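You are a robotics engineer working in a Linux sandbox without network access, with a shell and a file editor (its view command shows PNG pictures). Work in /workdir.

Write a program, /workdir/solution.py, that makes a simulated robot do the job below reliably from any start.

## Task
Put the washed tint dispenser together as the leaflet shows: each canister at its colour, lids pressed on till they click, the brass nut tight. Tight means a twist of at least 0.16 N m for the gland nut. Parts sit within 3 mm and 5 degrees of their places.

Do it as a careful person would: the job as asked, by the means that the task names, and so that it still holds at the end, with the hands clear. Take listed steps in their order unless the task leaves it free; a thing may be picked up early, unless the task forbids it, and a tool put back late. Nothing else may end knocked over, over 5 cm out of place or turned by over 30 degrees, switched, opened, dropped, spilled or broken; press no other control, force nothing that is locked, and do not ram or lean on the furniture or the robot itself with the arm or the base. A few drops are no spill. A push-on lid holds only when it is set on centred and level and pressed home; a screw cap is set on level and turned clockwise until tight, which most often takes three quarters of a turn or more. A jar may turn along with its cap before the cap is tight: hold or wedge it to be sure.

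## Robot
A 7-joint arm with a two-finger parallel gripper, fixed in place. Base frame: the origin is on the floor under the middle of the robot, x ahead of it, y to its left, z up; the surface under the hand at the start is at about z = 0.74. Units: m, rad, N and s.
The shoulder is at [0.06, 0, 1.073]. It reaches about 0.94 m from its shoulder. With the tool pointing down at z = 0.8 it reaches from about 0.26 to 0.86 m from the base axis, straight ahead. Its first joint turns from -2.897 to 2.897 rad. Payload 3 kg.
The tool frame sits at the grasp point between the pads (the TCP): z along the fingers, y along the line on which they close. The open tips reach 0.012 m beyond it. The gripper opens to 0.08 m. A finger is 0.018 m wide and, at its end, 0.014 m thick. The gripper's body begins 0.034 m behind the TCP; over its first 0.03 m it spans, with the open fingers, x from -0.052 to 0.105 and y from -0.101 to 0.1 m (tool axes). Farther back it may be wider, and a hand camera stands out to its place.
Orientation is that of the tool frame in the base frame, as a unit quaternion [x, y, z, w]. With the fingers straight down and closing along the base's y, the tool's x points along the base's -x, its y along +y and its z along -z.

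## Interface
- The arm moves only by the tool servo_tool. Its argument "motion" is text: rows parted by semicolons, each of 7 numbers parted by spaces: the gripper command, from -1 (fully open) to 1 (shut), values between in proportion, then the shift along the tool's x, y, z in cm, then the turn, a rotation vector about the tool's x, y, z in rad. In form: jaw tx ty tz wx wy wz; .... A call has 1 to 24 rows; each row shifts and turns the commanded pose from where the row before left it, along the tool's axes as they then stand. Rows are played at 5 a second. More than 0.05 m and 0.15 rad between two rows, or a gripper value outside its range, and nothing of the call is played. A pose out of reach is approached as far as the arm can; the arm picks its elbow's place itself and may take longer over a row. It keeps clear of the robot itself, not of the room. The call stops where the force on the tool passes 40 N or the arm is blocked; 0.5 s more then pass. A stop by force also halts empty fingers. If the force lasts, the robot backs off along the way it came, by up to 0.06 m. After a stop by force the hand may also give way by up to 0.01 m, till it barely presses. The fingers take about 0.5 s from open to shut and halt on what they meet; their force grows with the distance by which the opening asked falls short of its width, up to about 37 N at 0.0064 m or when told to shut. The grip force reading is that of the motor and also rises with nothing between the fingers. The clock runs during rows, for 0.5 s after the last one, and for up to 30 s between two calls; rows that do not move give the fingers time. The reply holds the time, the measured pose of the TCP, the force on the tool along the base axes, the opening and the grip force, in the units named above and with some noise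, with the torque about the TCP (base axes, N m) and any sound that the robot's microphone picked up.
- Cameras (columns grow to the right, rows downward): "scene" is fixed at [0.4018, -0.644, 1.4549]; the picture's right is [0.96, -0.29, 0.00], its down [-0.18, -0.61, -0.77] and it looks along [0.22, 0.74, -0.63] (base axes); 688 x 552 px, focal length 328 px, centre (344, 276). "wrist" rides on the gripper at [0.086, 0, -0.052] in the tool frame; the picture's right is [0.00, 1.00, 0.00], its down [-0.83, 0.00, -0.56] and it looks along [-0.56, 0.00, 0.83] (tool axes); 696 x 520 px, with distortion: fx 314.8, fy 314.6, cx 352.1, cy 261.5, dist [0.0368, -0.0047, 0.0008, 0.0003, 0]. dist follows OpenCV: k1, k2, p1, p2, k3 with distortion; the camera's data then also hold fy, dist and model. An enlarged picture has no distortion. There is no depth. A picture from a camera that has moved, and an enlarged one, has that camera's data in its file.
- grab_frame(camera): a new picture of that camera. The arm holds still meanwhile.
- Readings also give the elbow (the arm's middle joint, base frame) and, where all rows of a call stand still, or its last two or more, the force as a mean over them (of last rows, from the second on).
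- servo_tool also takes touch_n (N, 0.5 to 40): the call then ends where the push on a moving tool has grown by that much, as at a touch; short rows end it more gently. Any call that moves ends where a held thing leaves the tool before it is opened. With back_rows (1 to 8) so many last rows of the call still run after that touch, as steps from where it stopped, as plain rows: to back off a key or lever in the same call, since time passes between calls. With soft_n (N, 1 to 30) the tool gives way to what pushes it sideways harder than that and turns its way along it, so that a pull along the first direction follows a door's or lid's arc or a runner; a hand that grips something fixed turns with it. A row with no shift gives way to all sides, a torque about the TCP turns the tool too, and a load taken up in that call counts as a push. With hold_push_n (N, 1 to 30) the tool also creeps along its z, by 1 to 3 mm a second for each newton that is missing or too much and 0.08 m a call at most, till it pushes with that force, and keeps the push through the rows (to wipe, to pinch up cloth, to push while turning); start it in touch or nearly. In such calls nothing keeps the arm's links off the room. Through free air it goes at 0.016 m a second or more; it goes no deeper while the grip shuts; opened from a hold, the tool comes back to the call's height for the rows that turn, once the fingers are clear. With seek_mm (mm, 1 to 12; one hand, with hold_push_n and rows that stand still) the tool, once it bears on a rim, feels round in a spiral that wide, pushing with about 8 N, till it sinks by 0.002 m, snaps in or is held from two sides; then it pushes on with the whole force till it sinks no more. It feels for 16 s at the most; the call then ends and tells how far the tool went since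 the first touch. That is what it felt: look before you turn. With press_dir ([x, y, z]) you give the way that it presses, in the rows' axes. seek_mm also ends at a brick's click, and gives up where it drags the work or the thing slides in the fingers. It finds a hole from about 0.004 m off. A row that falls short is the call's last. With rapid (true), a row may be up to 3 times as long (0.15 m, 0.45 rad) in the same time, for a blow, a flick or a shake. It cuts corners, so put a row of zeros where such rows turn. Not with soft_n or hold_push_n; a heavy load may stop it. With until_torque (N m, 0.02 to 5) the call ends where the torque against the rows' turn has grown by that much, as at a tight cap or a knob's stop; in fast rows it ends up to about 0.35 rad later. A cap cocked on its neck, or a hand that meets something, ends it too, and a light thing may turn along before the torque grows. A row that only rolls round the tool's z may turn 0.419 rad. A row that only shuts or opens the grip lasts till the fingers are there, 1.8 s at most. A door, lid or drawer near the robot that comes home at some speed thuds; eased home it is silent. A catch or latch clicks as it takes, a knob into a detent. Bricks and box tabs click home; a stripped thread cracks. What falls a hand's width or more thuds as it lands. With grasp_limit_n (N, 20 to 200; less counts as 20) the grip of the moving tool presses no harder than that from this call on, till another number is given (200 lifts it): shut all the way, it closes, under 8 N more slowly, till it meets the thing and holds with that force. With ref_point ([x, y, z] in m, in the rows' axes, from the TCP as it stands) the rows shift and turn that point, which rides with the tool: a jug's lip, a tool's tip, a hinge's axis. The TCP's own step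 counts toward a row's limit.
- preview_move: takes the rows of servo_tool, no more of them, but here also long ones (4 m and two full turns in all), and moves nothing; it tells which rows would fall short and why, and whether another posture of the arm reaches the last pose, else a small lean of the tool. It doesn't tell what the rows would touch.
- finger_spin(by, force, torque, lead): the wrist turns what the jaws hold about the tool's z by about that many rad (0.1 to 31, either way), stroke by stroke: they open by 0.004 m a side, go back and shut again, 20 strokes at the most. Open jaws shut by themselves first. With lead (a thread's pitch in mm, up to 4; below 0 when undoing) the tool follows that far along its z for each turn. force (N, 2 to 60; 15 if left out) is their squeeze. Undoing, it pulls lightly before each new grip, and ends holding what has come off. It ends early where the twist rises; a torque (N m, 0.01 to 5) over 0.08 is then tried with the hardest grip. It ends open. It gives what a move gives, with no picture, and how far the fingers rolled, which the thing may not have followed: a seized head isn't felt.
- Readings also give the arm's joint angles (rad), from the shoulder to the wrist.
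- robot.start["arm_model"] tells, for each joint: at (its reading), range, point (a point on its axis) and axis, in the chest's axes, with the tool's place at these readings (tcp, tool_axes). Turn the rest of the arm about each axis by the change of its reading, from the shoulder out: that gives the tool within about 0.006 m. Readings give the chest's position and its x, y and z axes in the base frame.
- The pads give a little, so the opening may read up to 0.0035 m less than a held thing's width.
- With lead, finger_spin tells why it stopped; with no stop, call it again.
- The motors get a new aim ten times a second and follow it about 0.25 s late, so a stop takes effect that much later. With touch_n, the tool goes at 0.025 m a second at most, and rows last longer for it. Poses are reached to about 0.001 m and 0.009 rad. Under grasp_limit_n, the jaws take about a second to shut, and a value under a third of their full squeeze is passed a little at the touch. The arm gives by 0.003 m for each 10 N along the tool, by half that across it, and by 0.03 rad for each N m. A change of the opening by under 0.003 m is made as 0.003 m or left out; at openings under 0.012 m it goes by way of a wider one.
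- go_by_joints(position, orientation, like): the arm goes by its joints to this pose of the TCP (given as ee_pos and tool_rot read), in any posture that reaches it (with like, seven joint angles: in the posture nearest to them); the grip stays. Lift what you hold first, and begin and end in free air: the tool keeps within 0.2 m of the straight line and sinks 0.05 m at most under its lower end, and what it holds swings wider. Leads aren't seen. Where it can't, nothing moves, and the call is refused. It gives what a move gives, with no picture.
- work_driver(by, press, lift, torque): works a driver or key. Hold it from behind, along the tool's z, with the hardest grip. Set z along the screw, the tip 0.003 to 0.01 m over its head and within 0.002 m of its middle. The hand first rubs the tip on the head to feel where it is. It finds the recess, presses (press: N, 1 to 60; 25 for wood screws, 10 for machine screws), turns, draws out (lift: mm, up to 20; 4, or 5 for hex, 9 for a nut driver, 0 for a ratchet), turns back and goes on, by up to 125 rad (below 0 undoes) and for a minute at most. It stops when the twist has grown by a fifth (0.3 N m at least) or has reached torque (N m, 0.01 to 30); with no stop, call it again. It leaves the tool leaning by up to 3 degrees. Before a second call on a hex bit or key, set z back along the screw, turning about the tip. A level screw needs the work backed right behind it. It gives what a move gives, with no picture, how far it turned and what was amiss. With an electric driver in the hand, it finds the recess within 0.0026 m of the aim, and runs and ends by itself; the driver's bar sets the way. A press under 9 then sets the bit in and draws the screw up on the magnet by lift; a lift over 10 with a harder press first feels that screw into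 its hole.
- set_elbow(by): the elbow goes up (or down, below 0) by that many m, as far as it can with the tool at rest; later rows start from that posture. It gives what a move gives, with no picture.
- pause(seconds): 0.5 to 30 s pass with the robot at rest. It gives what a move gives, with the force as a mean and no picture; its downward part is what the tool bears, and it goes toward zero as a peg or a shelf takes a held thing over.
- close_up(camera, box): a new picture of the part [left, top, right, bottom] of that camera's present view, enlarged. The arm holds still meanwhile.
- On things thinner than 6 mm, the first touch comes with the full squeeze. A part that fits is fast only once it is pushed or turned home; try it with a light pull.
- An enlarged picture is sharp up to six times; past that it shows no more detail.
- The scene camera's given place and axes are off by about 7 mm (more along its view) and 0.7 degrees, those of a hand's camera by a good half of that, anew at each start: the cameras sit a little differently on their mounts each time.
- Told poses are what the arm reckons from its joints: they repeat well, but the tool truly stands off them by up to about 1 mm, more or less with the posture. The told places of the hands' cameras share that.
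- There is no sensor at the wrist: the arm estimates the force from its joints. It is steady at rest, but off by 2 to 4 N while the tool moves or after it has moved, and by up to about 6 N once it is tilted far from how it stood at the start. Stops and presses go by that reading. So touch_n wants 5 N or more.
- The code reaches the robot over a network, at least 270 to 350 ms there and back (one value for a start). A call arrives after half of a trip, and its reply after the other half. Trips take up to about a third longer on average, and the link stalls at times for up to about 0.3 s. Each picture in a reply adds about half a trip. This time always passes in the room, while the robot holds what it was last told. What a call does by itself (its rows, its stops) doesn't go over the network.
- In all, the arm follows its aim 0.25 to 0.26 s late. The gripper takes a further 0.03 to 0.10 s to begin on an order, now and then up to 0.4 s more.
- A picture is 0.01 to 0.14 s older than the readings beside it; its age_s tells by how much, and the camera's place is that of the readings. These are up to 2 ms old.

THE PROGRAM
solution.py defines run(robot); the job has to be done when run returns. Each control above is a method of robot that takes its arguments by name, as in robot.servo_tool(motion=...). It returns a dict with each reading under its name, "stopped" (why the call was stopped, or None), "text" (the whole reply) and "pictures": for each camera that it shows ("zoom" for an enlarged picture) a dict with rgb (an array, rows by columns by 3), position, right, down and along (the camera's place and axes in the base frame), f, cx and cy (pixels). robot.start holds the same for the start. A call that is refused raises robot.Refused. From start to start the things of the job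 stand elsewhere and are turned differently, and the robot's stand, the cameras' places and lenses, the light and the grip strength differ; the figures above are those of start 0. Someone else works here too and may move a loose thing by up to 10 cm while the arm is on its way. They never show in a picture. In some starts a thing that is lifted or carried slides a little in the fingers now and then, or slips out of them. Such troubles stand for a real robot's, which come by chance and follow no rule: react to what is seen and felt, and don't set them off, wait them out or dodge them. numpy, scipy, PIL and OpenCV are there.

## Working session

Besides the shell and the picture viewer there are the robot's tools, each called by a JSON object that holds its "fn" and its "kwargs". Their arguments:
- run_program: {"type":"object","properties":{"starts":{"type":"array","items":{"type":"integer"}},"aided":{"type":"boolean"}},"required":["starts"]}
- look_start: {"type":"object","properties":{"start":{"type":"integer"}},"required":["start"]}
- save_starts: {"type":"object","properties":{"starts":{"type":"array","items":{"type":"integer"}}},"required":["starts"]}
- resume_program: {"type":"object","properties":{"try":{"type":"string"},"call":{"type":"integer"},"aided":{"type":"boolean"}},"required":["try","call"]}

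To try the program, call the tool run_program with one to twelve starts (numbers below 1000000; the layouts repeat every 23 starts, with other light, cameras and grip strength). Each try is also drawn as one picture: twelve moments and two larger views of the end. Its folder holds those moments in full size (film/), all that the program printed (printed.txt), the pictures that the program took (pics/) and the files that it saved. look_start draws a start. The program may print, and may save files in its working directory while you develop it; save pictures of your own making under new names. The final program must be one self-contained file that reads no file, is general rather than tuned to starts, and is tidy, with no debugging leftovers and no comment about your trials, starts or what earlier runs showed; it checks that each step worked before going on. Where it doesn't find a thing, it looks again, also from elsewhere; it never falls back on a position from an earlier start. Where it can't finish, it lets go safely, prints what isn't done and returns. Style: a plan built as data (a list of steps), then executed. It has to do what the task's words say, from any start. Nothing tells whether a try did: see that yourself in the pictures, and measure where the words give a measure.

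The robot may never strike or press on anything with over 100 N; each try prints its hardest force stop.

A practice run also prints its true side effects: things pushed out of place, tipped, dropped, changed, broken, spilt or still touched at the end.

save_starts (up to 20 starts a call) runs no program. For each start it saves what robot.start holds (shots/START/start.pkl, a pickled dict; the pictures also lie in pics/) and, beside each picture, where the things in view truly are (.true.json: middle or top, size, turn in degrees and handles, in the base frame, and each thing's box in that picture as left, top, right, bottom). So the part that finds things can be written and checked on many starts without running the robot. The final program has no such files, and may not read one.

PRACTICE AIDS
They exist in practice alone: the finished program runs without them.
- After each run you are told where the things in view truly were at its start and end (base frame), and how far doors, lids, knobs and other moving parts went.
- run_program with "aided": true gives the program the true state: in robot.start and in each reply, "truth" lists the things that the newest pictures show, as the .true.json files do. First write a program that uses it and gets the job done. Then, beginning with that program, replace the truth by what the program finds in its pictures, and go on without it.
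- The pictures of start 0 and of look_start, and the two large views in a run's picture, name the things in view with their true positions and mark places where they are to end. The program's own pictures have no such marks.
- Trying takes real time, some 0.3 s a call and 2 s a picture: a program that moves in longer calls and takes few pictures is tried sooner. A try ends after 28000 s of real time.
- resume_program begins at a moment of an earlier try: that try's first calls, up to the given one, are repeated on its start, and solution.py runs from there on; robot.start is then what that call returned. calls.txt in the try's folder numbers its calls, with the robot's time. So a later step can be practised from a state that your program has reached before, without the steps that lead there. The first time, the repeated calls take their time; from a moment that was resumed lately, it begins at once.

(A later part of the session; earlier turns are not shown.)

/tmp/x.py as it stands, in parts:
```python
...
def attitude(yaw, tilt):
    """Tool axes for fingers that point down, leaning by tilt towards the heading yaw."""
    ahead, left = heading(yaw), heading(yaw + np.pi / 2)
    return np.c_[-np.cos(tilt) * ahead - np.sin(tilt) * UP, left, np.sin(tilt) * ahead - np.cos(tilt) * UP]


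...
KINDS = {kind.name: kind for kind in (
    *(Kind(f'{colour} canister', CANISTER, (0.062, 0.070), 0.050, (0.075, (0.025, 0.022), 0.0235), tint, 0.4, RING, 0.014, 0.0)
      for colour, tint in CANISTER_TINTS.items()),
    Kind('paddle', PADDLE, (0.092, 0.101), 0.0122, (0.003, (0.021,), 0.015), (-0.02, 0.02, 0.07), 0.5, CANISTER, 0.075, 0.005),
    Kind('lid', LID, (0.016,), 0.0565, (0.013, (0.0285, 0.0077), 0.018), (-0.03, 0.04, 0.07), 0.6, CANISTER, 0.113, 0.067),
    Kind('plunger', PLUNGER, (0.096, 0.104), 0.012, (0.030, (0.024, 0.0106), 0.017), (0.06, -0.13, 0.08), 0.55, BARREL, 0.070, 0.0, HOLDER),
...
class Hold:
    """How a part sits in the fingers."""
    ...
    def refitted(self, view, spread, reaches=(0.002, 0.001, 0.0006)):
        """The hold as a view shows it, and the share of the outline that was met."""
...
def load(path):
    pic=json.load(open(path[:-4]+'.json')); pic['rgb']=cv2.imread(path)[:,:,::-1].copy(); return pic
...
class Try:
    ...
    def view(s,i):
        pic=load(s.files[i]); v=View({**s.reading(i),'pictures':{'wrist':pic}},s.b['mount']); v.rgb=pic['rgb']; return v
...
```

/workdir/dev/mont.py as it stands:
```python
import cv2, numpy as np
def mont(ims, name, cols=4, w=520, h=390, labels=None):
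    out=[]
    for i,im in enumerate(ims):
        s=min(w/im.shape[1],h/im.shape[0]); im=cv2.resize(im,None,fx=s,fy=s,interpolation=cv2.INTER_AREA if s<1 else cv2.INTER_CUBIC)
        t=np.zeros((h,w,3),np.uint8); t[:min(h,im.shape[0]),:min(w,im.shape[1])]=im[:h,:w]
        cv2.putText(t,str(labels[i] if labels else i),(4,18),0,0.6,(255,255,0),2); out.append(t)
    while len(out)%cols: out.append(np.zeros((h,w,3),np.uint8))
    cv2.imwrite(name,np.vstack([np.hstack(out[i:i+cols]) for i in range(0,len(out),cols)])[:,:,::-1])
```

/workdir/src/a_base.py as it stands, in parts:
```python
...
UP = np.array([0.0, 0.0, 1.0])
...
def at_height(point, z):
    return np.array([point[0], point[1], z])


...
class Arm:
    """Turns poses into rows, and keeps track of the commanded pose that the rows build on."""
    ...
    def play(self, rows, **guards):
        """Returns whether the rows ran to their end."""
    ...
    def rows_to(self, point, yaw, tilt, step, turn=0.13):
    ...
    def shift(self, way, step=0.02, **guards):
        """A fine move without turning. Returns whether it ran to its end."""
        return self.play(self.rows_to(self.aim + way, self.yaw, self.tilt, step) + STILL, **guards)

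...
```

```bash
cd /workdir; for s in 0 2 6 13; do echo "--- $s"; tail -n 17 runs/026_start$s/log.txt | cut -c1-150; done; echo --- 16; cut -c1-150 runs/026_start16/log.txt
```

```text
--- 0
71 ===== red canister red
76 grip [373.3 678.4 740.5] cost 0.01 h0.062 o0.064 t0.0 turn 0.5 0.5
80 locate 0.841 [0.1 0.4 0.0]
84 locate 0.652 [0.2 -0.2 0.0]
89 gripped 0.0497 <0.3 -0.2 -62.6 t0.000> <0.5 -0.7 -63.1 t0.001> 0.794 <1.4 -0.7 -63.6 t-0.004> 0.889
92 watch 0.0497 <1.1 -0.5 -63.3 t0.002> 0.813 <1.6 -0.6 -63.6 t-0.002> 0.860
96 watch 0.0497 <1.0 -0.6 -63.5 t0.002> 0.800 <1.8 -0.5 -63.9 t-0.004> 0.893
96 target 0.942 [0.0 0.4 -0.2]
99 watch 0.0497 <2.0 -0.8 -63.6 t-0.003> 0.898 <1.8 -0.8 -63.5 t-0.002> 0.928
99 target 0.935 [0.1 -0.0 -0.1]
100 miss [0.1 0.6 -16.4]
101 miss [0.0 -0.6 -17.6]
102 miss [-0.2 0.2 -16.5]
103 lower False 0.0079 [0.0 -0.4 -7.9] [0.9, 1.1, 0.6]
103 TROUBLE it would not go in [568.0 582.3 856.8]
--- 2
163 locate 0.643 [-0.2 -0.0 0.0]
168 gripped 0.0499 <-0.1 -0.2 -62.7 t-0.006> <-0.2 0.1 -63.3 t-0.005> 0.756 <0.9 0.1 -63.7 t-0.010> 0.910
171 watch 0.0499 <0.7 0.4 -63.4 t-0.006> 0.861 <1.2 0.4 -63.7 t-0.010> 0.977
175 watch 0.0499 <1.0 0.4 -63.6 t-0.010> 0.780 <0.3 0.5 -63.3 t-0.003> 0.829
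175 target 0.896 [-0.1 0.1 -0.0]
178 watch 0.0499 <0.7 0.2 -63.5 t-0.009> 0.862 <0.1 0.1 -63.2 t-0.004> 0.831
178 target 0.915 [0.0 -0.0 -0.1]
179 miss [0.1 -0.3 -17.3]
180 miss [0.0 0.1 -17.1]
181 lower True -0.0004 [0.0 -0.0 0.4] [0.1, -1.2, 1.8]
186 check 0.867 [0.2 -0.7 -0.6]
187 ===== paddle red
190 grip [633.7 349.5 740.5] cost 0.11 h0.092 o0.026 t-0.1 turn -0.9 0.5
194 locate 0.749 [-0.1 -0.1 0.0]
198 locate 0.667 [-0.4 -0.1 0.0]
203 gripped 0.0123 <-0.4 1.1 -92.2 t-0.100> <-0.4 0.8 -92.2 t-0.101> 0.534 <-0.6 0.8 -92.5 t-0.105> 0.589
204 TROUBLE stopped in row 5: the force on the tool passed its limit at 53 N (the readings are from after the stop); the c [632.2 347.9 906.7]
--- 6
116 ===== yellow canister yellow
119 grip [729.5 39.9 740.5] cost 0.05 h0.062 o0.064 t-0.2 turn 2.1 1.0
124 locate 0.888 [0.1 0.2 0.0]
129 locate 0.713 [0.2 -0.2 0.0]
134 gripped 0.0495 <-0.4 0.2 -62.3 t-0.204> <-0.2 -0.1 -62.8 t-0.203> 0.807 <0.5 -0.3 -63.4 t-0.207> 0.836
137 watch 0.0495 <0.3 -0.2 -63.0 t-0.203> 0.854 <0.5 -0.2 -63.2 t-0.206> 0.881
141 watch 0.0495 <0.3 -0.5 -63.4 t-0.203> 0.880 <0.6 -0.5 -63.6 t-0.204> 0.896
141 target 0.944 [0.3 0.3 -0.2]
144 watch 0.0495 <0.6 -0.6 -63.2 t-0.203> 0.885 <0.6 -0.6 -63.2 t-0.204> 0.885
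144 target 0.954 [0.1 -0.0 -0.1]
145 miss [0.2 -0.7 -17.1]
146 miss [-1.1 -0.0 -16.6]
147 miss [0.5 -0.0 -16.7]
148 miss [0.7 0.0 -17.6]
149 miss [-0.9 0.1 -16.0]
150 lower False 0.0113 [-0.9 0.0 -11.3] [0.0, -0.4, 2.3]
150 TROUBLE it would not go in [715.5 -114.0 859.8]
--- 13
310 miss [0.2 -0.4 -77.9]
312 lower False -0.0001 [0.1 0.7 -4.9] [1.4, -2.0, 2.2]
317 check 0.780 [-1.4 -1.3 0.4]
318 ===== lid red
321 grip [642.9 129.4 740.5] cost 0.01 h0.016 o0.071 t0.0 turn 0.5 0.5
325 locate 0.946 [-0.5 0.1 0.0]
330 locate 0.966 [0.2 -0.2 0.0]
335 gripped 0.0561 <0.0 0.0 -16.3 t-0.000> <-0.3 -1.3 -16.6 t0.001> 0.993 <-0.1 -1.3 -16.7 t0.002> 0.994
338 watch 0.0561 <0.2 -1.1 -16.4 t0.000> 0.968 <0.1 -1.1 -16.3 t0.000> 0.976
342 watch 0.0561 <0.3 -0.7 -16.5 t0.000> 0.993 <0.4 -0.7 -16.6 t-0.000> 0.993
342 target 0.780 [-0.9 -0.1 -0.3]
345 watch 0.0561 <0.2 -1.3 -16.6 t0.000> 0.963 <0.3 -1.3 -16.6 t-0.000> 0.971
345 target 0.807 [0.0 -0.1 -0.1]
346 miss [-0.8 0.5 -115.5]
347 miss [-0.0 -0.0 -115.8]
348 lower False 0.0076 [-0.2 -0.4 -74.6] [0.8, -0.2, 0.1]
348 TROUBLE it would not go in [660.6 -14.4 876.3]
--- 16
69 ===== red canister red
84 grip [738.8 432.5 740.5] cost 0.02 h0.062 o0.064 t0.1 turn 0.3 0.5
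88 locate 0.628 [-0.2 -0.5 0.0]
92 locate 0.596 [-0.4 -0.3 0.0]
97 gripped 0.0500 <0.2 0.3 -62.0 t0.100> <0.3 0.2 -62.3 t0.101> 0.725 <2.0 0.1 -62.9 t0.093> 0.854
100 watch 0.0500 <0.7 0.3 -62.6 t0.100> 0.741 <1.9 0.2 -63.0 t0.092> 0.861
104 watch 0.0500 <1.6 0.6 -63.1 t0.093> 0.885 <1.6 0.6 -63.1 t0.095> 0.889
104 target 0.789 [-0.1 -0.6 -0.1]
107 watch 0.0500 <1.7 0.1 -62.8 t0.094> 0.864 <1.5 0.1 -62.7 t0.096> 0.877
107 target 0.839 [0.1 0.0 -0.1]
108 miss [-0.4 -0.3 -17.2]
109 miss [-0.5 0.7 -16.7]
110 miss [-0.0 -0.4 -17.1]
111 miss [-0.1 0.1 -17.4]
112 lower True -0.0005 [0.1 0.3 0.5] [-0.9, -0.5, 3.4]
117 check 0.783 [-0.4 -0.2 -1.1]
118 ===== yellow canister yellow
121 grip [821.9 431.3 740.5] cost 0.12 h0.062 o0.064 t-0.5 turn 3.1 -1.6
126 locate 0.485 [-0.4 -0.7 0.0]
130 locate 0.736 [-0.5 -1.0 0.0]
132 TROUBLE the hand touched something beside it [866.1 264.4 834.8]
134 ===== yellow canister yellow
273 TROUBLE it was not found [491.5 365.2 851.9]
275 ===== yellow canister yellow
296 grip [821.8 431.1 740.5] cost 0.12 h0.062 o0.064 t-0.5 turn 3.1 -1.6
301 locate 0.541 [-0.4 -0.5 0.0]
305 locate 0.676 [-0.2 -0.9 0.0]
308 TROUBLE the fingers did not close on it [866.2 264.3 824.4]
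```

```bash
cd /workdir; sed -n '/===== lid blue/,$p' runs/026_start4/log.txt | cut -c1-150; grep -h "TROUBLE\|HEARD" runs/026_start{2,13,6,0}/log.txt | cut -c1-150; grep -h -A4 "===== red" runs/026_start13/log.txt | cut -c1-150
```

```text
378 ===== lid blue
381 grip [181.6 524.1 740.5] cost 0.01 h0.016 o0.071 t0.0 turn 0.5 0.9
385 locate 0.953 [0.8 -0.2 0.0]
390 locate 0.960 [-0.4 0.5 0.0]
395 gripped 0.0557 <0.1 -0.2 -16.4 t0.002> <0.1 0.2 -16.2 t0.001> 0.929 <-0.2 0.3 -15.9 t0.001> 0.936
396 HEARD thud
396 TROUBLE stopped in row 8: the held thing left the tool; the commanded pose is now the measured one [181.3 523.4 951.3]
398 ===== lid blue
401 grip [181.4 524.1 740.5] cost 0.01 h0.016 o0.071 t0.0 turn 0.5 0.9
405 locate 0.900 [0.6 -0.3 0.0]
410 locate 0.966 [-0.1 0.3 0.0]
415 gripped 0.0561 <0.4 -0.3 -16.2 t0.002> <0.4 0.2 -16.0 t0.001> 0.948 <0.0 0.1 -15.7 t0.003> 0.940
416 TROUBLE stopped in row 6: the held thing left the tool; the commanded pose is now the measured one [181.7 523.3 891.8]
418 ===== lid blue
421 grip [180.1 525.1 740.5] cost 0.01 h0.016 o0.071 t0.0 turn 0.5 0.9
425 locate 0.892 [0.6 -0.6 0.0]
430 locate 0.955 [0.1 0.8 0.0]
435 gripped 0.0557 <-0.0 0.1 -15.9 t-0.000> <-0.2 0.4 -15.7 t-0.000> 0.929 <-0.4 0.4 -15.6 t0.001> 0.940
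438 watch 0.0557 <-0.2 0.2 -15.7 t-0.001> 0.892 <-0.2 0.2 -15.7 t-0.003> 0.893
442 watch 0.0557 <-0.3 0.4 -15.5 t-0.001> 0.857 <-0.5 0.4 -15.5 t-0.002> 0.868
442 target 0.744 [0.3 0.0 0.0]
445 watch 0.0557 <-0.8 0.5 -15.7 t-0.001> 0.910 <-0.8 0.5 -15.7 t0.001> 0.913
445 target 0.742 [-0.1 -0.2 0.1]
446 miss [-0.5 -0.2 -116.0]
447 miss [0.3 0.2 -115.6]
448 miss [0.3 -0.7 -116.1]
449 miss [-0.5 0.3 -115.2]
450 miss [0.3 0.2 -116.8]
452 lower False 0.0001 [0.3 0.2 -67.1] [0.8, -0.8, 3.4]
457 press 18 thud [0.8 0.9 -0.4] [-3.8, -5.0, 17.1] None
458 HEARD snap
458 press 26 thudsnap [0.9 0.6 -1.5] [-5.3, -8.7, 26.2] None
462 check 0.799 [0.1 0.4 -0.9]
463 ===== plunger barrel
467 grip [620.6 236.0 745.5] cost 0.01 h0.096 o0.026 t0.0 turn 0.5 0.5
471 locate 0.693 [0.0 -0.5 0.0]
475 locate 0.688 [0.2 0.1 0.0]
480 gripped 0.0117 <-0.1 0.0 -96.4 t0.002> <1.3 0.6 -96.4 t0.002> 0.476 <0.0 0.5 -95.8 t-0.001> 0.503
483 watch 0.0119 <0.8 0.0 -96.2 t0.002> 0.655 <0.7 0.0 -96.0 t0.005> 0.677
487 watch 0.0119 <0.7 0.1 -96.2 t0.003> 0.730 <0.4 0.1 -96.0 t0.003> 0.767
487 target 0.521 [-0.1 -0.0 -0.1]
490 watch 0.0119 <0.2 0.1 -96.1 t0.003> 0.668 <0.5 0.1 -95.7 t0.009> 0.745
490 target 0.510 [-0.1 0.3 0.0]
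491 miss [-0.1 0.5 -73.1]
492 miss [0.1 -0.3 -73.0]
493 miss [-0.1 0.2 -72.6]
495 lower False 0.0000 [-0.4 0.3 -0.0] [-1.5, -1.6, 1.3]
500 check 0.448 [-0.4 -1.3 1.5]
501 ===== nut barrel
504 grip [510.2 470.7 740.5] cost 0.13 h0.017 o0.049 t0.3 turn 0.3 1.0
508 locate 0.858 [0.4 -1.2 0.0]
513 locate 0.886 [0.6 0.9 0.0]
518 gripped 0.0350 <0.2 0.5 -16.9 t0.300> <-1.1 0.6 -16.7 t0.300> 0.990 <-2.1 0.6 -16.3 t0.297> 1.000
521 watch 0.0350 <-1.1 0.3 -16.5 t0.299> 1.000 <-1.3 0.3 -16.5 t0.299> 1.000
526 watch 0.0350 <-1.5 0.1 -16.6 t0.299> 1.000 <-1.4 0.1 -16.6 t0.300> 1.000
526 target 0.474 [0.1 0.1 -0.0]
529 watch 0.0350 <-1.1 0.5 -16.4 t0.299> 0.990 <-1.5 0.5 -16.3 t0.300> 0.990
529 target 0.500 [-0.2 0.0 0.1]
530 miss [-0.4 -0.8 -115.6]
531 miss [0.4 0.9 -114.3]
532 miss [0.5 -0.5 -114.9]
533 miss [-0.9 -0.0 -115.3]
534 miss [0.3 0.2 -114.8]
536 lower False 0.0009 [0.4 0.2 -66.9] [-1.1, -2.5, 1.1]
537 engage 0.0009 None
540 spin None 9.006 [656.0 424.4 863.7]
541 spin the grip shut on nothing 5.009 [656.3 422.2 877.8]
545 check 0.272 [-0.1 -0.8 -1.1]
204 TROUBLE stopped in row 5: the force on the tool passed its limit at 53 N (the readings are from after the stop); the c [632.2 347.9 906.7]
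88 TROUBLE the hand touched something beside it [862.9 -15.0 815.7]
348 TROUBLE it would not go in [660.6 -14.4 876.3]
150 TROUBLE it would not go in [715.5 -114.0 859.8]
103 TROUBLE it would not go in [568.0 582.3 856.8]
72 ===== red canister red
77 grip [823.8 -27.8 740.5] cost 0.01 h0.062 o0.064 t0.0 turn 0.5 0.5
81 locate 0.945 [-0.0 -0.1 0.0]
86 locate 0.906 [0.3 0.3 0.0]
88 TROUBLE the hand touched something beside it [862.9 -15.0 815.7]
90 ===== red canister red
94 grip [823.4 -27.8 740.5] cost 0.01 h0.062 o0.064 t0.0 turn 0.5 0.5
98 locate 0.863 [-0.1 -0.4 0.0]
102 locate 0.777 [-0.3 -0.1 0.0]
107 gripped 0.0499 <0.3 0.2 -62.6 t-0.010> <1.1 -1.2 -63.0 t-0.010> 0.891 <1.5 -1.1 -63.2 t-0.014> 0.991
```

```bash
cd /workdir; cat > dev/show.py <<'E'
import pickle,sys,glob
d=pickle.load(open(glob.glob('/workdir/runs/'+sys.argv[1])[0]+'/log.pkl','rb'))
for i in range(int(sys.argv[2]),min(int(sys.argv[3]),len(d['replies']))):
    n,kw,r=d['replies'][i]
    if n=='grab_frame': print(i+1,'pic'); continue
    m=kw.get('motion','').split(';'); k={a:b for a,b in kw.items() if a not in('motion','position','orientation','like')}
    print(i+1,n[:5],len(m),' '.join('%.2f'%float(v) for v in m[0].split()),k,r['ee_pos'],'F',r['force'],'w',r['gripper_width'],r['joint angles'] if len(sys.argv)>4 else '',(r['stopped'] or '')[:90])
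E
python dev/show.py 026_start13 80 89 q; python dev/show.py 026_start16 121 133 q
```

```text
81 pic
82 servo 1 -0.60 0.01 -0.01 0.00 0.00 0.00 0.00 {} [0.8336, 0.0118, 0.9617] F [1.1, -0.4, -0.1] w 0.064 [-0.047, 0.902, 0.138, 0.974, -0.168, 1.295, -1.587] 
83 servo 24 -0.60 0.00 0.00 0.48 0.00 0.00 0.00 {'touch_n': 6} [0.832, 0.0056, 0.8469] F [1.9, -0.4, 0.6] w 0.064 [-0.058, 1.021, 0.127, 1.059, -0.185, 1.091, -1.576] 
84 servo 3 -0.60 0.00 0.00 0.48 0.00 0.00 0.00 {'touch_n': 6} [0.8319, 0.0056, 0.8418] F [2.3, -0.1, 0.8] w 0.064 [-0.058, 1.028, 0.127, 1.058, -0.185, 1.084, -1.574] 
85 pause 1  {'seconds': 0.5} [0.8319, 0.0055, 0.8418] F [2.3, -0.1, 0.9] w 0.064 [-0.058, 1.028, 0.127, 1.058, -0.185, 1.084, -1.574] 
86 pic
87 servo 4 -0.60 1.12 -1.28 0.41 0.00 0.00 0.00 {} [0.859, -0.0147, 0.8346] F [1.7, 0.1, 0.5] w 0.064 [-0.052, 1.246, 0.119, 0.675, -0.176, 1.244, -1.628] 
88 servo 13 -0.60 0.00 0.00 0.29 0.00 0.00 0.00 {'touch_n': 6} [0.8629, -0.015, 0.8157] F [0.8, -1.1, -0.2] w 0.064 [-0.052, 1.283, 0.117, 0.661, -0.18, 1.201, -1.627] stopped in row 10: the force on the tool changed by as much as was asked; the commanded po
89 servo 2 -0.60 0.00 0.00 0.00 0.00 0.00 0.00 {} [0.8626, -0.0148, 0.8158] F [0.8, -1.1, -0.4] w 0.064 [-0.052, 1.283, 0.117, 0.658, -0.18, 1.204, -1.628] 
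122 servo 13 -0.60 -0.49 -0.00 -0.15 0.04 0.01 -0.12 {} [0.684, 0.3543, 1.0294] F [-0.5, -0.6, -0.3] w 0.064 [0.494, 1.119, 0.171, 0.367, -0.197, 1.965, -0.15] 
123 servo 13 -0.60 0.00 -0.76 0.00 0.05 0.01 -0.11 {} [0.7466, 0.2795, 1.0305] F [-3.3, 3.0, -0.3] w 0.064 [0.34, 0.555, 0.178, 1.468, -0.67, 1.03, -1.44] 
124 servo 2 -0.60 -1.92 0.00 3.51 0.00 0.00 0.00 {} [0.7524, 0.2842, 0.9503] F [-2.8, 1.4, -1.2] w 0.064 [0.358, 0.67, 0.148, 1.478, -0.724, 0.925, -1.354] 
125 pause 1  {'seconds': 0.5} [0.7524, 0.284, 0.9505] F [-2.8, 1.5, -0.8] w 0.064 [0.356, 0.668, 0.15, 1.478, -0.724, 0.925, -1.356] 
126 pic
127 servo 1 -0.60 -0.06 0.04 -0.03 0.00 0.00 0.00 {} [0.7519, 0.2835, 0.9504] F [-2.1, 1.8, -0.6] w 0.064 [0.356, 0.667, 0.148, 1.482, -0.724, 0.923, -1.354] 
128 servo 24 -0.60 -0.24 0.00 0.44 0.00 0.00 0.00 {'touch_n': 6} [0.7599, 0.2901, 0.8405] F [-2.2, 2.0, -0.1] w 0.064 [0.387, 0.873, 0.103, 1.41, -0.789, 0.81, -1.258] 
129 pause 1  {'seconds': 0.5} [0.7599, 0.2901, 0.8406] F [-2.2, 2.0, -0.1] w 0.064 [0.387, 0.873, 0.103, 1.41, -0.789, 0.81, -1.258] 
130 pic
131 servo 10 -0.60 1.30 -1.14 0.81 0.00 0.00 0.00 {} [0.867, 0.2647, 0.8413] F [-2.3, 2.2, -1.7] w 0.064 [0.368, 1.426, 0.131, 0.424, -0.648, 1.119, -1.639] 
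132 servo 15 -0.60 -0.14 0.00 0.26 0.00 0.00 0.00 {'touch_n': 6} [0.8661, 0.2644, 0.8348] F [-2.8, 1.8, 1.5] w 0.064 [0.389, 1.428, 0.042, 0.436, -0.557, 1.098, -1.646] stopped in row 4: the force on the tool changed by as much as was asked; the commanded pos
133 servo 2 -0.60 0.00 0.00 0.00 0.00 0.00 0.00 {} [0.8663, 0.2648, 0.8353] F [-2.2, 1.9, -0.5] w 0.064 [0.391, 1.44, 0.038, 0.412, -0.552, 1.105, -1.651] 
```

```bash
cd /workdir; python - <<'E'
import pickle,glob
std=('stopped','time','ee_pos','tool_rot','force','ft_torque','gripper_width','gripper_force','joint angles','elbow',"joints allow a turn about the tool's z of",'chest position','chest axes','mean force','heard','stops so far')
for r in sorted(glob.glob('runs/026_*')):
    d=pickle.load(open(r+'/log.pkl','rb'))
    for i,(n,kw,rep) in enumerate(d['replies']):
        ex={k:v for k,v in rep.items() if k not in std and not k.startswith('stopped in')}
        if ex and n!='grab_frame': print(r[-7:],i+1,n,str(ex)[:330],rep['joint angles'])
    print(sum(n=='go_by_joints' for n,_,_ in d['replies']),'go_by_joints')
E
python dev/show.py 026_start13 72 80 q; python dev/show.py 026_start6 142 151; python dev/show.py 026_start4 536 546
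```

```text
1 go_by_joints
start13 75 servo_tool {'out of reach, approached as far as the arm can': 'row 4 (row 4: the arm is stretched; short by 0.001 m and 0.07 rad)'} [0.066, 1.121, -0.063, 0.367, -0.274, 1.801, -1.166]
6 go_by_joints
start16 122 servo_tool {'out of reach, approached as far as the arm can': 'row 2 (row 2: the arm is stretched; short by 0.005 m and 0.052 rad)'} [0.494, 1.119, 0.171, 0.367, -0.197, 1.965, -0.15]
start16 131 servo_tool {'out of reach, approached as far as the arm can': 'row 6 (row 6: the arm is stretched; short by 0.004 m and 0.0 rad)'} [0.368, 1.426, 0.131, 0.424, -0.648, 1.119, -1.639]
start16 134 servo_tool {'out of reach, approached as far as the arm can': 'row 1 (row 1: the arm is stretched; short by 0.023 m and 0.087 rad)'} [0.398, 1.4, 0.005, 0.48, -0.524, 1.079, -1.642]
start16 135 servo_tool {'out of reach, approached as far as the arm can': 'row 1 (row 1: the arm is stretched; short by 0.018 m and 0.122 rad)'} [0.414, 1.365, -0.042, 0.539, -0.482, 1.066, -1.634]
start16 139 servo_tool {'out of reach, approached as far as the arm can': 'row 4 (row 4: the arm is stretched; short by 0.033 m and 0.052 rad)'} [0.262, 1.215, -0.099, 0.45, -0.178, 1.52, -0.923]
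start16 297 servo_tool {'out of reach, approached as far as the arm can': 'row 2 (row 2: the arm is stretched; short by 0.004 m and 0.052 rad)'} [0.543, 1.098, -0.04, 0.403, -0.019, 1.946, -0.18]
start16 306 servo_tool {'out of reach, approached as far as the arm can': 'row 6 (row 6: the arm is stretched; short by 0.004 m and 0.0 rad)'} [0.403, 1.415, -0.019, 0.44, -0.487, 1.098, -1.656]
start16 307 servo_tool {'out of reach, approached as far as the arm can': 'row 7 (row 7: the arm is stretched; short by 0.004 m and 0.0 rad)'} [0.456, 1.442, -0.215, 0.45, -0.288, 1.056, -1.676]
4 go_by_joints
4 go_by_joints
_start4 540 finger_spin {'fingers rolled': 9.006, 'strokes': 4} [0.668, 0.75, -0.108, 1.546, 0.492, 0.75, 1.295]
_start4 541 finger_spin {'fingers rolled': 5.009, 'strokes': 4} [0.176, 0.822, 0.504, 1.492, -0.15, 0.836, -1.388]
4 go_by_joints
6 go_by_joints
73 servo 13 -1.00 -0.71 -0.04 -0.17 -0.05 -0.01 0.11 {} [0.8305, -0.0337, 1.0503] F [1.2, -1.2, 0.7] w 0.0801 [0.236, 0.911, -0.4, 0.81, -0.065, 1.473, -1.539] 
74 go_by 1  {} [0.8309, -0.034, 1.0508] F [1.2, -1.1, -0.6] w 0.0801 [0.054, 0.883, -0.009, 0.803, -0.37, 1.497, -1.443] 
75 servo 13 -1.00 -0.10 0.46 0.13 -0.04 -0.01 0.11 {} [0.8142, -0.0319, 1.0454] F [1.6, -1.0, 2.1] w 0.0801 [0.066, 1.121, -0.063, 0.367, -0.274, 1.801, -1.166] 
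76 pause 1  {'seconds': 0.5} [0.8141, -0.032, 1.0443] F [1.6, -0.2, 1.4] w 0.0801 [0.066, 1.121, -0.063, 0.367, -0.274, 1.801, -1.164] 
77 pic
78 servo 7 -0.60 -0.72 -0.00 -0.22 0.02 -0.04 -0.07 {} [0.8356, 0.0161, 1.0417] F [1.5, -0.1, 0.2] w 0.064 [-0.023, 0.937, 0.136, 0.707, -0.164, 1.525, -1.606] 
79 servo 2 -0.60 0.00 0.00 4.00 0.00 0.00 0.00 {} [0.8336, 0.0116, 0.962] F [1.3, -0.2, -0.4] w 0.064 [-0.047, 0.902, 0.138, 0.972, -0.168, 1.295, -1.587] 
80 pause 1  {'seconds': 0.5} [0.8336, 0.0117, 0.9616] F [1.2, -0.4, -0.1] w 0.064 [-0.047, 0.902, 0.138, 0.974, -0.168, 1.295, -1.587] 
143 pause 1  {'seconds': 0.5} [0.7153, -0.1138, 0.8727] F [0.1, -1.4, 1.7] w 0.0495  
144 pic
145 servo 8 1.00 -0.19 0.20 -0.12 0.00 0.00 0.00 {} [0.7144, -0.1133, 0.8656] F [0.5, 0.7, 1.0] w 0.0495  
146 servo 8 1.00 -0.06 0.09 -0.82 0.00 0.00 0.00 {} [0.7157, -0.1138, 0.8651] F [-0.4, 0.1, 0.6] w 0.0495  
147 servo 8 1.00 -0.01 0.23 -0.86 0.00 0.00 0.00 {} [0.7141, -0.1138, 0.8652] F [0.5, -0.9, -0.2] w 0.0495  
148 servo 8 1.00 -0.11 0.11 -0.87 0.00 0.00 0.00 {} [0.7139, -0.114, 0.8661] F [0.4, 0.4, 1.0] w 0.0495  
149 servo 8 1.00 -0.15 0.10 -0.79 0.00 0.00 0.00 {} [0.7155, -0.1139, 0.8645] F [-0.7, -1.5, 1.3] w 0.0495  
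150 servo 11 1.00 -0.04 0.00 0.19 0.00 0.00 0.00 {'touch_n': 6} [0.7155, -0.114, 0.8598] F [0.0, -0.4, 2.3] w 0.0495  stopped in row 5: the force on the tool changed by as much as was asked; the commanded pos
537 servo 4 1.00 0.00 0.00 0.00 0.00 0.00 0.00 {'hold_push_n': 9, 'press_dir': [0.29143634943478725, -0.0024122677617215427, 0.9565871811771108]} [0.656, 0.4278, 0.8689] F [-4.4, -4.4, 9.3] w 0.0348  
538 servo 2 -0.07 0.00 0.00 0.00 0.00 0.00 0.00 {} [0.656, 0.4278, 0.8689] F [-1.1, -2.7, 0.9] w 0.0427  
539 servo 3 -0.07 0.17 0.01 0.25 0.00 0.00 -0.00 {} [0.6565, 0.427, 0.8627] F [-0.4, -2.2, 3.9] w 0.0427  
540 finge 1  {'by': 9, 'torque': 0.25, 'lead': 0.2} [0.656, 0.4244, 0.8637] F [-0.5, -2.2, -0.4] w 0.0535  
541 finge 1  {'by': 9, 'torque': 0.25, 'lead': 0.2} [0.6563, 0.4222, 0.8778] F [-1.2, -1.9, -0.9] w 0.0117  the grip shut on nothing
542 servo 3 -0.07 -0.44 -0.07 -1.68 -0.04 0.00 0.01 {} [0.6559, 0.4225, 0.9296] F [-0.5, -2.1, 0.6] w 0.0427  
543 servo 2 -1.00 0.00 0.00 0.00 0.00 0.00 0.00 {} [0.6558, 0.4229, 0.9298] F [-1.1, -2.0, 0.9] w 0.0796  
544 pause 1  {'seconds': 0.5} [0.6558, 0.4229, 0.9298] F [-1.0, -2.0, 0.9] w 0.0796  
545 pic
546 servo 3 -1.00 -0.84 -0.00 -3.23 0.00 0.00 0.00 {} [0.6551, 0.4227, 1.0298] F [-2.6, -4.3, -0.3] w 0.0796  
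```

```bash
cd /workdir; cat > dev/s7.py <<'E'

def run(robot):
    np.set_printoptions(precision=1,suppress=True,linewidth=220)
    arm=Arm(robot); arm.opening=0; out=open('log.txt','w'); arm.shift(0.05*UP); p=arm.place.copy()
    def e(): return (arm.place+arm.axes@[0,0,0.0]-arm.aim)*1000
    def show(tag,L): L=np.array(L); print(tag,'\n  x',L[:,0],'\n  y',L[:,1],'\n  z',L[:,2],file=out)
    for still in (0,2,5):
        L=[]
        for k in range(12): arm.play(arm.rows_to(arm.aim-0.0015*UP,arm.yaw,arm.tilt,1)+[[0]*6]*still); L.append(e())
        show(f'steps of 1.5 still {still}',L); arm.shift(0.018*UP)
    for step in (0.001,0.003):
        L=[]
        for k in range(8): arm.shift(0.008*UP); arm.shift(-0.008*UP,step*1.01); L.append(e())
        show(f'repeat {step}',L)
    rng=np.random.default_rng(0)
    for trial in range(3):
        goal=arm.place+np.r_[rng.normal(0,0.002,2),0]; L=[]
        for k in range(8): arm.shift(at_height(goal-arm.place,0)); L.append((arm.place-goal)*1000)
        show('tiny corrections',L)
    for trial in range(3):
        goal=arm.place+np.r_[rng.normal(0,0.002,2),0]; L=[]
        for k in range(8): arm.shift(at_height((goal-arm.place)*(1 if k==0 else 0.6),-0.0015)); L.append((arm.place-goal)*1000)
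        show('stairs',L); arm.shift(0.012*UP)
    out.close()
E
cat src/a_base.py dev/s7.py > solution.py
```

```text
(no output)
```

{"fn": "resume_program", "kwargs": {"try": "026_start6", "call": 143}}

```text
start 6: the program ran to its end; ended at 433 s after 123 calls; force stops 0; side effects: tint yellow is still touched; picture: runs/027_start6/film.png
truly, at the start (base frame, m): red tint canister middle [0.637, 0.156, 0.777], turned -143.0 degrees; stirring paddle middle [0.565, -0.449, 0.794], turned -61.0 degrees; yellow tint canister middle [0.729, 0.041, 0.777], turned -139.0 degrees; stirring paddle middle [0.742, -0.325, 0.794], turned -15.0 degrees; blue tint canister middle [0.605, 0.046, 0.777], turned 124.0 degrees; stirring paddle middle [0.538, -0.274, 0.794], turned 90.0 degrees; pump plunger middle [0.643, -0.372, 0.801], turned -95.0 degrees; canister lid middle [0.448, 0.1, 0.746], turned -74.0 degrees; canister lid middle [0.441, -0.065, 0.746], turned -118.0 degrees; canister lid middle [0.608, -0.093, 0.746], turned 175.0 degrees; gland nut middle [0.475, -0.223, 0.747], turned -47.0 degrees; plunger holder middle [0.643, -0.372, 0.755], turned -95.0 degrees
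truly, at the end (base frame, m): red tint canister middle [0.715, -0.039, 0.822], turned -162.0 degrees; stirring paddle middle [0.565, -0.449, 0.794], turned -61.0 degrees; yellow tint canister middle [0.713, -0.114, 0.894], turned 151.0 degrees; stirring paddle middle [0.742, -0.325, 0.794], turned -15.0 degrees; blue tint canister middle [0.605, 0.046, 0.777], turned 124.0 degrees; stirring paddle middle [0.538, -0.274, 0.794], turned 90.0 degrees; pump plunger middle [0.643, -0.372, 0.801], turned -95.0 degrees; canister lid middle [0.448, 0.1, 0.746], turned -74.0 degrees; canister lid middle [0.441, -0.065, 0.746], turned -118.0 degrees; canister lid middle [0.608, -0.093, 0.746], turned 175.0 degrees; gland nut middle [0.475, -0.223, 0.747], turned -47.0 degrees; leaflet middle [0.898, -0.042, 0.873], turned -84.0 degrees; plunger holder middle [0.643, -0.372, 0.755], turned -95.0 degrees; long post middle [0.72, 0.255, 0.811], turned -90.0 degrees; long post middle [0.66, 0.255, 0.811], turned -90.0 degrees; short post middle [0.6, 0.255, 0.783], turned -90.0 degrees
truly, parts that move: light switch rocker turns from -7 (shut) to 7 (open) degrees: 7 at the start, 7 to 7 on the way, 7 at the end
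```

```bash
cd /workdir; cat runs/027*/log.txt
```

```text
steps of 1.5 still 0 
  x [0.7 0.6 0.4 0.4 0.5 0.7 0.8 0.7 0.5 0.6 0.6 0.8] 
  y [0.5 0.4 0.4 0.4 0.3 0.2 0.1 0.2 0.2 0.2 0.1 0.1] 
  z [-0.4 -0.4 -1.  -0.5 -0.3 -0.4 -0.7 -0.2 -0.5 -0.3 -0.2 -1.2]
steps of 1.5 still 2 
  x [0.3 0.5 0.5 0.6 0.6 0.6 0.7 0.7 0.8 0.9 0.9 0.9] 
  y [0.3 0.3 0.3 0.3 0.2 0.  0.1 0.1 0.1 0.  0.  0.3] 
  z [-1.  -0.8 -0.7 -0.4 -0.8 -1.6 -1.2 -0.7 -0.5 -1.4 -1.1 -0.7]
steps of 1.5 still 5 
  x [0.7 0.5 0.7 0.8 0.7 0.8 1.  0.8 0.4 0.5 0.5 0.5] 
  y [ 0.1  0.   0.   0.  -0.1  0.2  0.1  0.1  0.3  0.3  0.3  0.2] 
  z [-0.8 -1.  -0.9 -1.3 -1.1 -0.9 -1.1 -0.8 -1.2 -1.  -1.6 -1.2]
repeat 0.001 
  x [ 0.2  0.3  0.2  0.4 -0.2 -0.2 -0.2 -0.4] 
  y [0.3 0.5 0.6 0.3 0.  0.1 0.1 0.1] 
  z [-1.8 -1.6 -2.2 -2.6 -2.5 -2.6 -3.1 -3.5]
repeat 0.003 
  x [-0.5 -0.2 -0.3 -0.4 -0.6 -0.8 -0.7 -0.9] 
  y [ 0.2 -0.3 -0.2 -0.3 -0.5 -0.4 -0.6 -0.6] 
  z [-2.9 -3.4 -2.7 -3.5 -2.8 -3.5 -2.9 -2.7]
tiny corrections 
  x [ 0.4 -0.2 -0.2 -0.2  0.4  0.4 -0.3 -0.1] 
  y [-0.4  0.2  0.2  0.2  0.1  0.1 -0.5  0.9] 
  z [-0.2  0.  -0.1 -0.1  0.1  0.   0.  -0.6]
tiny corrections 
  x [ 0.2  0.2 -0.7  0.   0.2  0.1  0.1 -0.4] 
  y [-0.3 -0.3  0.5 -0.6  1.1 -0.6 -0.6  1.1] 
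  z [ 0.1  0.1 -0.1 -0.3 -0.2  0.7  0.7  0.2]
tiny corrections 
  x [ 0.7 -0.2 -0.1 -0.2  0.7 -0.  -0.1 -0.1] 
  y [ 0.1 -0.8  0.8 -0.8 -0.1  0.5  0.5 -0.8] 
  z [-0.1 -0.3 -0.3  0.3  0.2  0.4  0.4  0. ]
stairs 
  x [ 0.2 -0.2 -0.1 -0.   0.1  0.1  0.4 -0.5] 
  y [ 0.3  0.1  0.1  0.2  0.2 -0.1  0.1 -0.5] 
  z [ -1.5  -2.8  -4.4  -5.9  -7.3  -8.8 -11.1 -12.1]
stairs 
  x [ 0.5  0.2 -0.5  0.3  0.3  0.   0.  -0.7] 
  y [ 0.6  0.6 -0.4  0.3  0.4  0.2  0.1 -0.7] 
  z [ -1.4  -3.1  -4.5  -6.3  -7.4  -9.  -10.  -11.5]
stairs 
  x [ 0.7 -0.3  0.1  0.2  0.1 -0.1 -0.2 -0.1] 
  y [ 0.8  0.   0.   0.2  0.  -0.1 -0.1 -0.3] 
  z [ -1.5  -2.5  -4.2  -5.5  -7.1  -9.  -10.3 -11.7]
```

```bash
cd /workdir; cat > dev/t8.py <<'E'
import collections
def gripped(T):
    for k,(n,act,part,seat,st) in enumerate(T.S):
        if act=='carry':
            i=max(f for f in T.frames if f<n); v=T.view(i); kind=KINDS[part]; tilt=np.arcsin(-v.tool_axes[2,0])
            yield kind,v,Hold(kind,(st['part']-v.tool)@v.tool_axes@attitude(0,tilt).T,tilt)
if __name__=='__main__':
  for power in (0.5,1,2.2):
    res=collections.defaultdict(list)
    for r in ('024_start1','026_start0','026_start2','026_start4','026_start6','026_start13','026_start16'):
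        T=Try(r)
        for kind,v,h in gripped(T):
            im=cv2.GaussianBlur((v.rgb.astype(np.float32)+8)**power,(0,0),0.8); m=np.median(v.rgb)+8.0
            v.image=im*np.float32(0.5/power*m**(0.5-power))
            w,sh=h.refitted(v,(0.003,0.001,0.003,0.02),(0.002,0.001,0.0006,0.0006))
            res[kind.name.split()[-1]].append(np.r_[(w.offset-h.offset)*1000,(w.tilt-h.tilt)*1000,sh])
    print('power',power)
    for k,a in res.items(): a=np.array(a); print('  ',k,len(a),a.mean(0).round(2),a.std(0).round(2))
E
cat src/*.py dev/off.py dev/t8.py > /tmp/x.py; python /tmp/x.py
```

```text
power 0.5
   canister 16 [ 0.66 -0.24 -0.39 -3.8   0.88] [0.74 0.47 0.6  1.78 0.05]
   paddle 10 [-0.55 -0.35  0.3  -5.25  0.64] [0.53 0.51 0.5  4.   0.04]
   lid 9 [-0.33  0.21  0.29  0.9   0.95] [0.41 0.6  0.27 1.09 0.02]
   plunger 1 [ 0.03  0.44  0.62 -2.65  0.51] [0. 0. 0. 0. 0.]
   nut 1 [-2.31  0.08  0.7  -2.07  1.  ] [0. 0. 0. 0. 0.]
power 1
   canister 16 [ 0.39 -0.21 -0.28 -2.61  0.86] [0.72 0.46 0.58 2.92 0.06]
   paddle 10 [-0.34 -0.34  0.18 -3.87  0.64] [0.48 0.5  0.49 4.07 0.05]
   lid 9 [-0.4   0.22  0.35  1.13  0.9 ] [0.41 0.6  0.29 1.02 0.05]
   plunger 1 [-0.17  0.42  0.69 -1.15  0.53] [0. 0. 0. 0. 0.]
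   nut 1 [-2.27  0.09  0.68 -1.2   0.98] [0. 0. 0. 0. 0.]
power 2.2
   canister 16 [ 0.16 -0.2  -0.17 -2.4   0.8 ] [0.69 0.48 0.58 2.66 0.05]
   paddle 10 [ 0.08 -0.34 -0.07 -1.2   0.63] [0.42 0.49 0.48 3.99 0.06]
   lid 9 [-0.52  0.23  0.42 -0.08  0.62] [0.4  0.6  0.31 1.   0.08]
   plunger 1 [-0.44  0.39  0.74  1.89  0.53] [0. 0. 0. 0. 0.]
   nut 1 [-1.89  0.1   0.57 -0.59  0.92] [0. 0. 0. 0. 0.]
```

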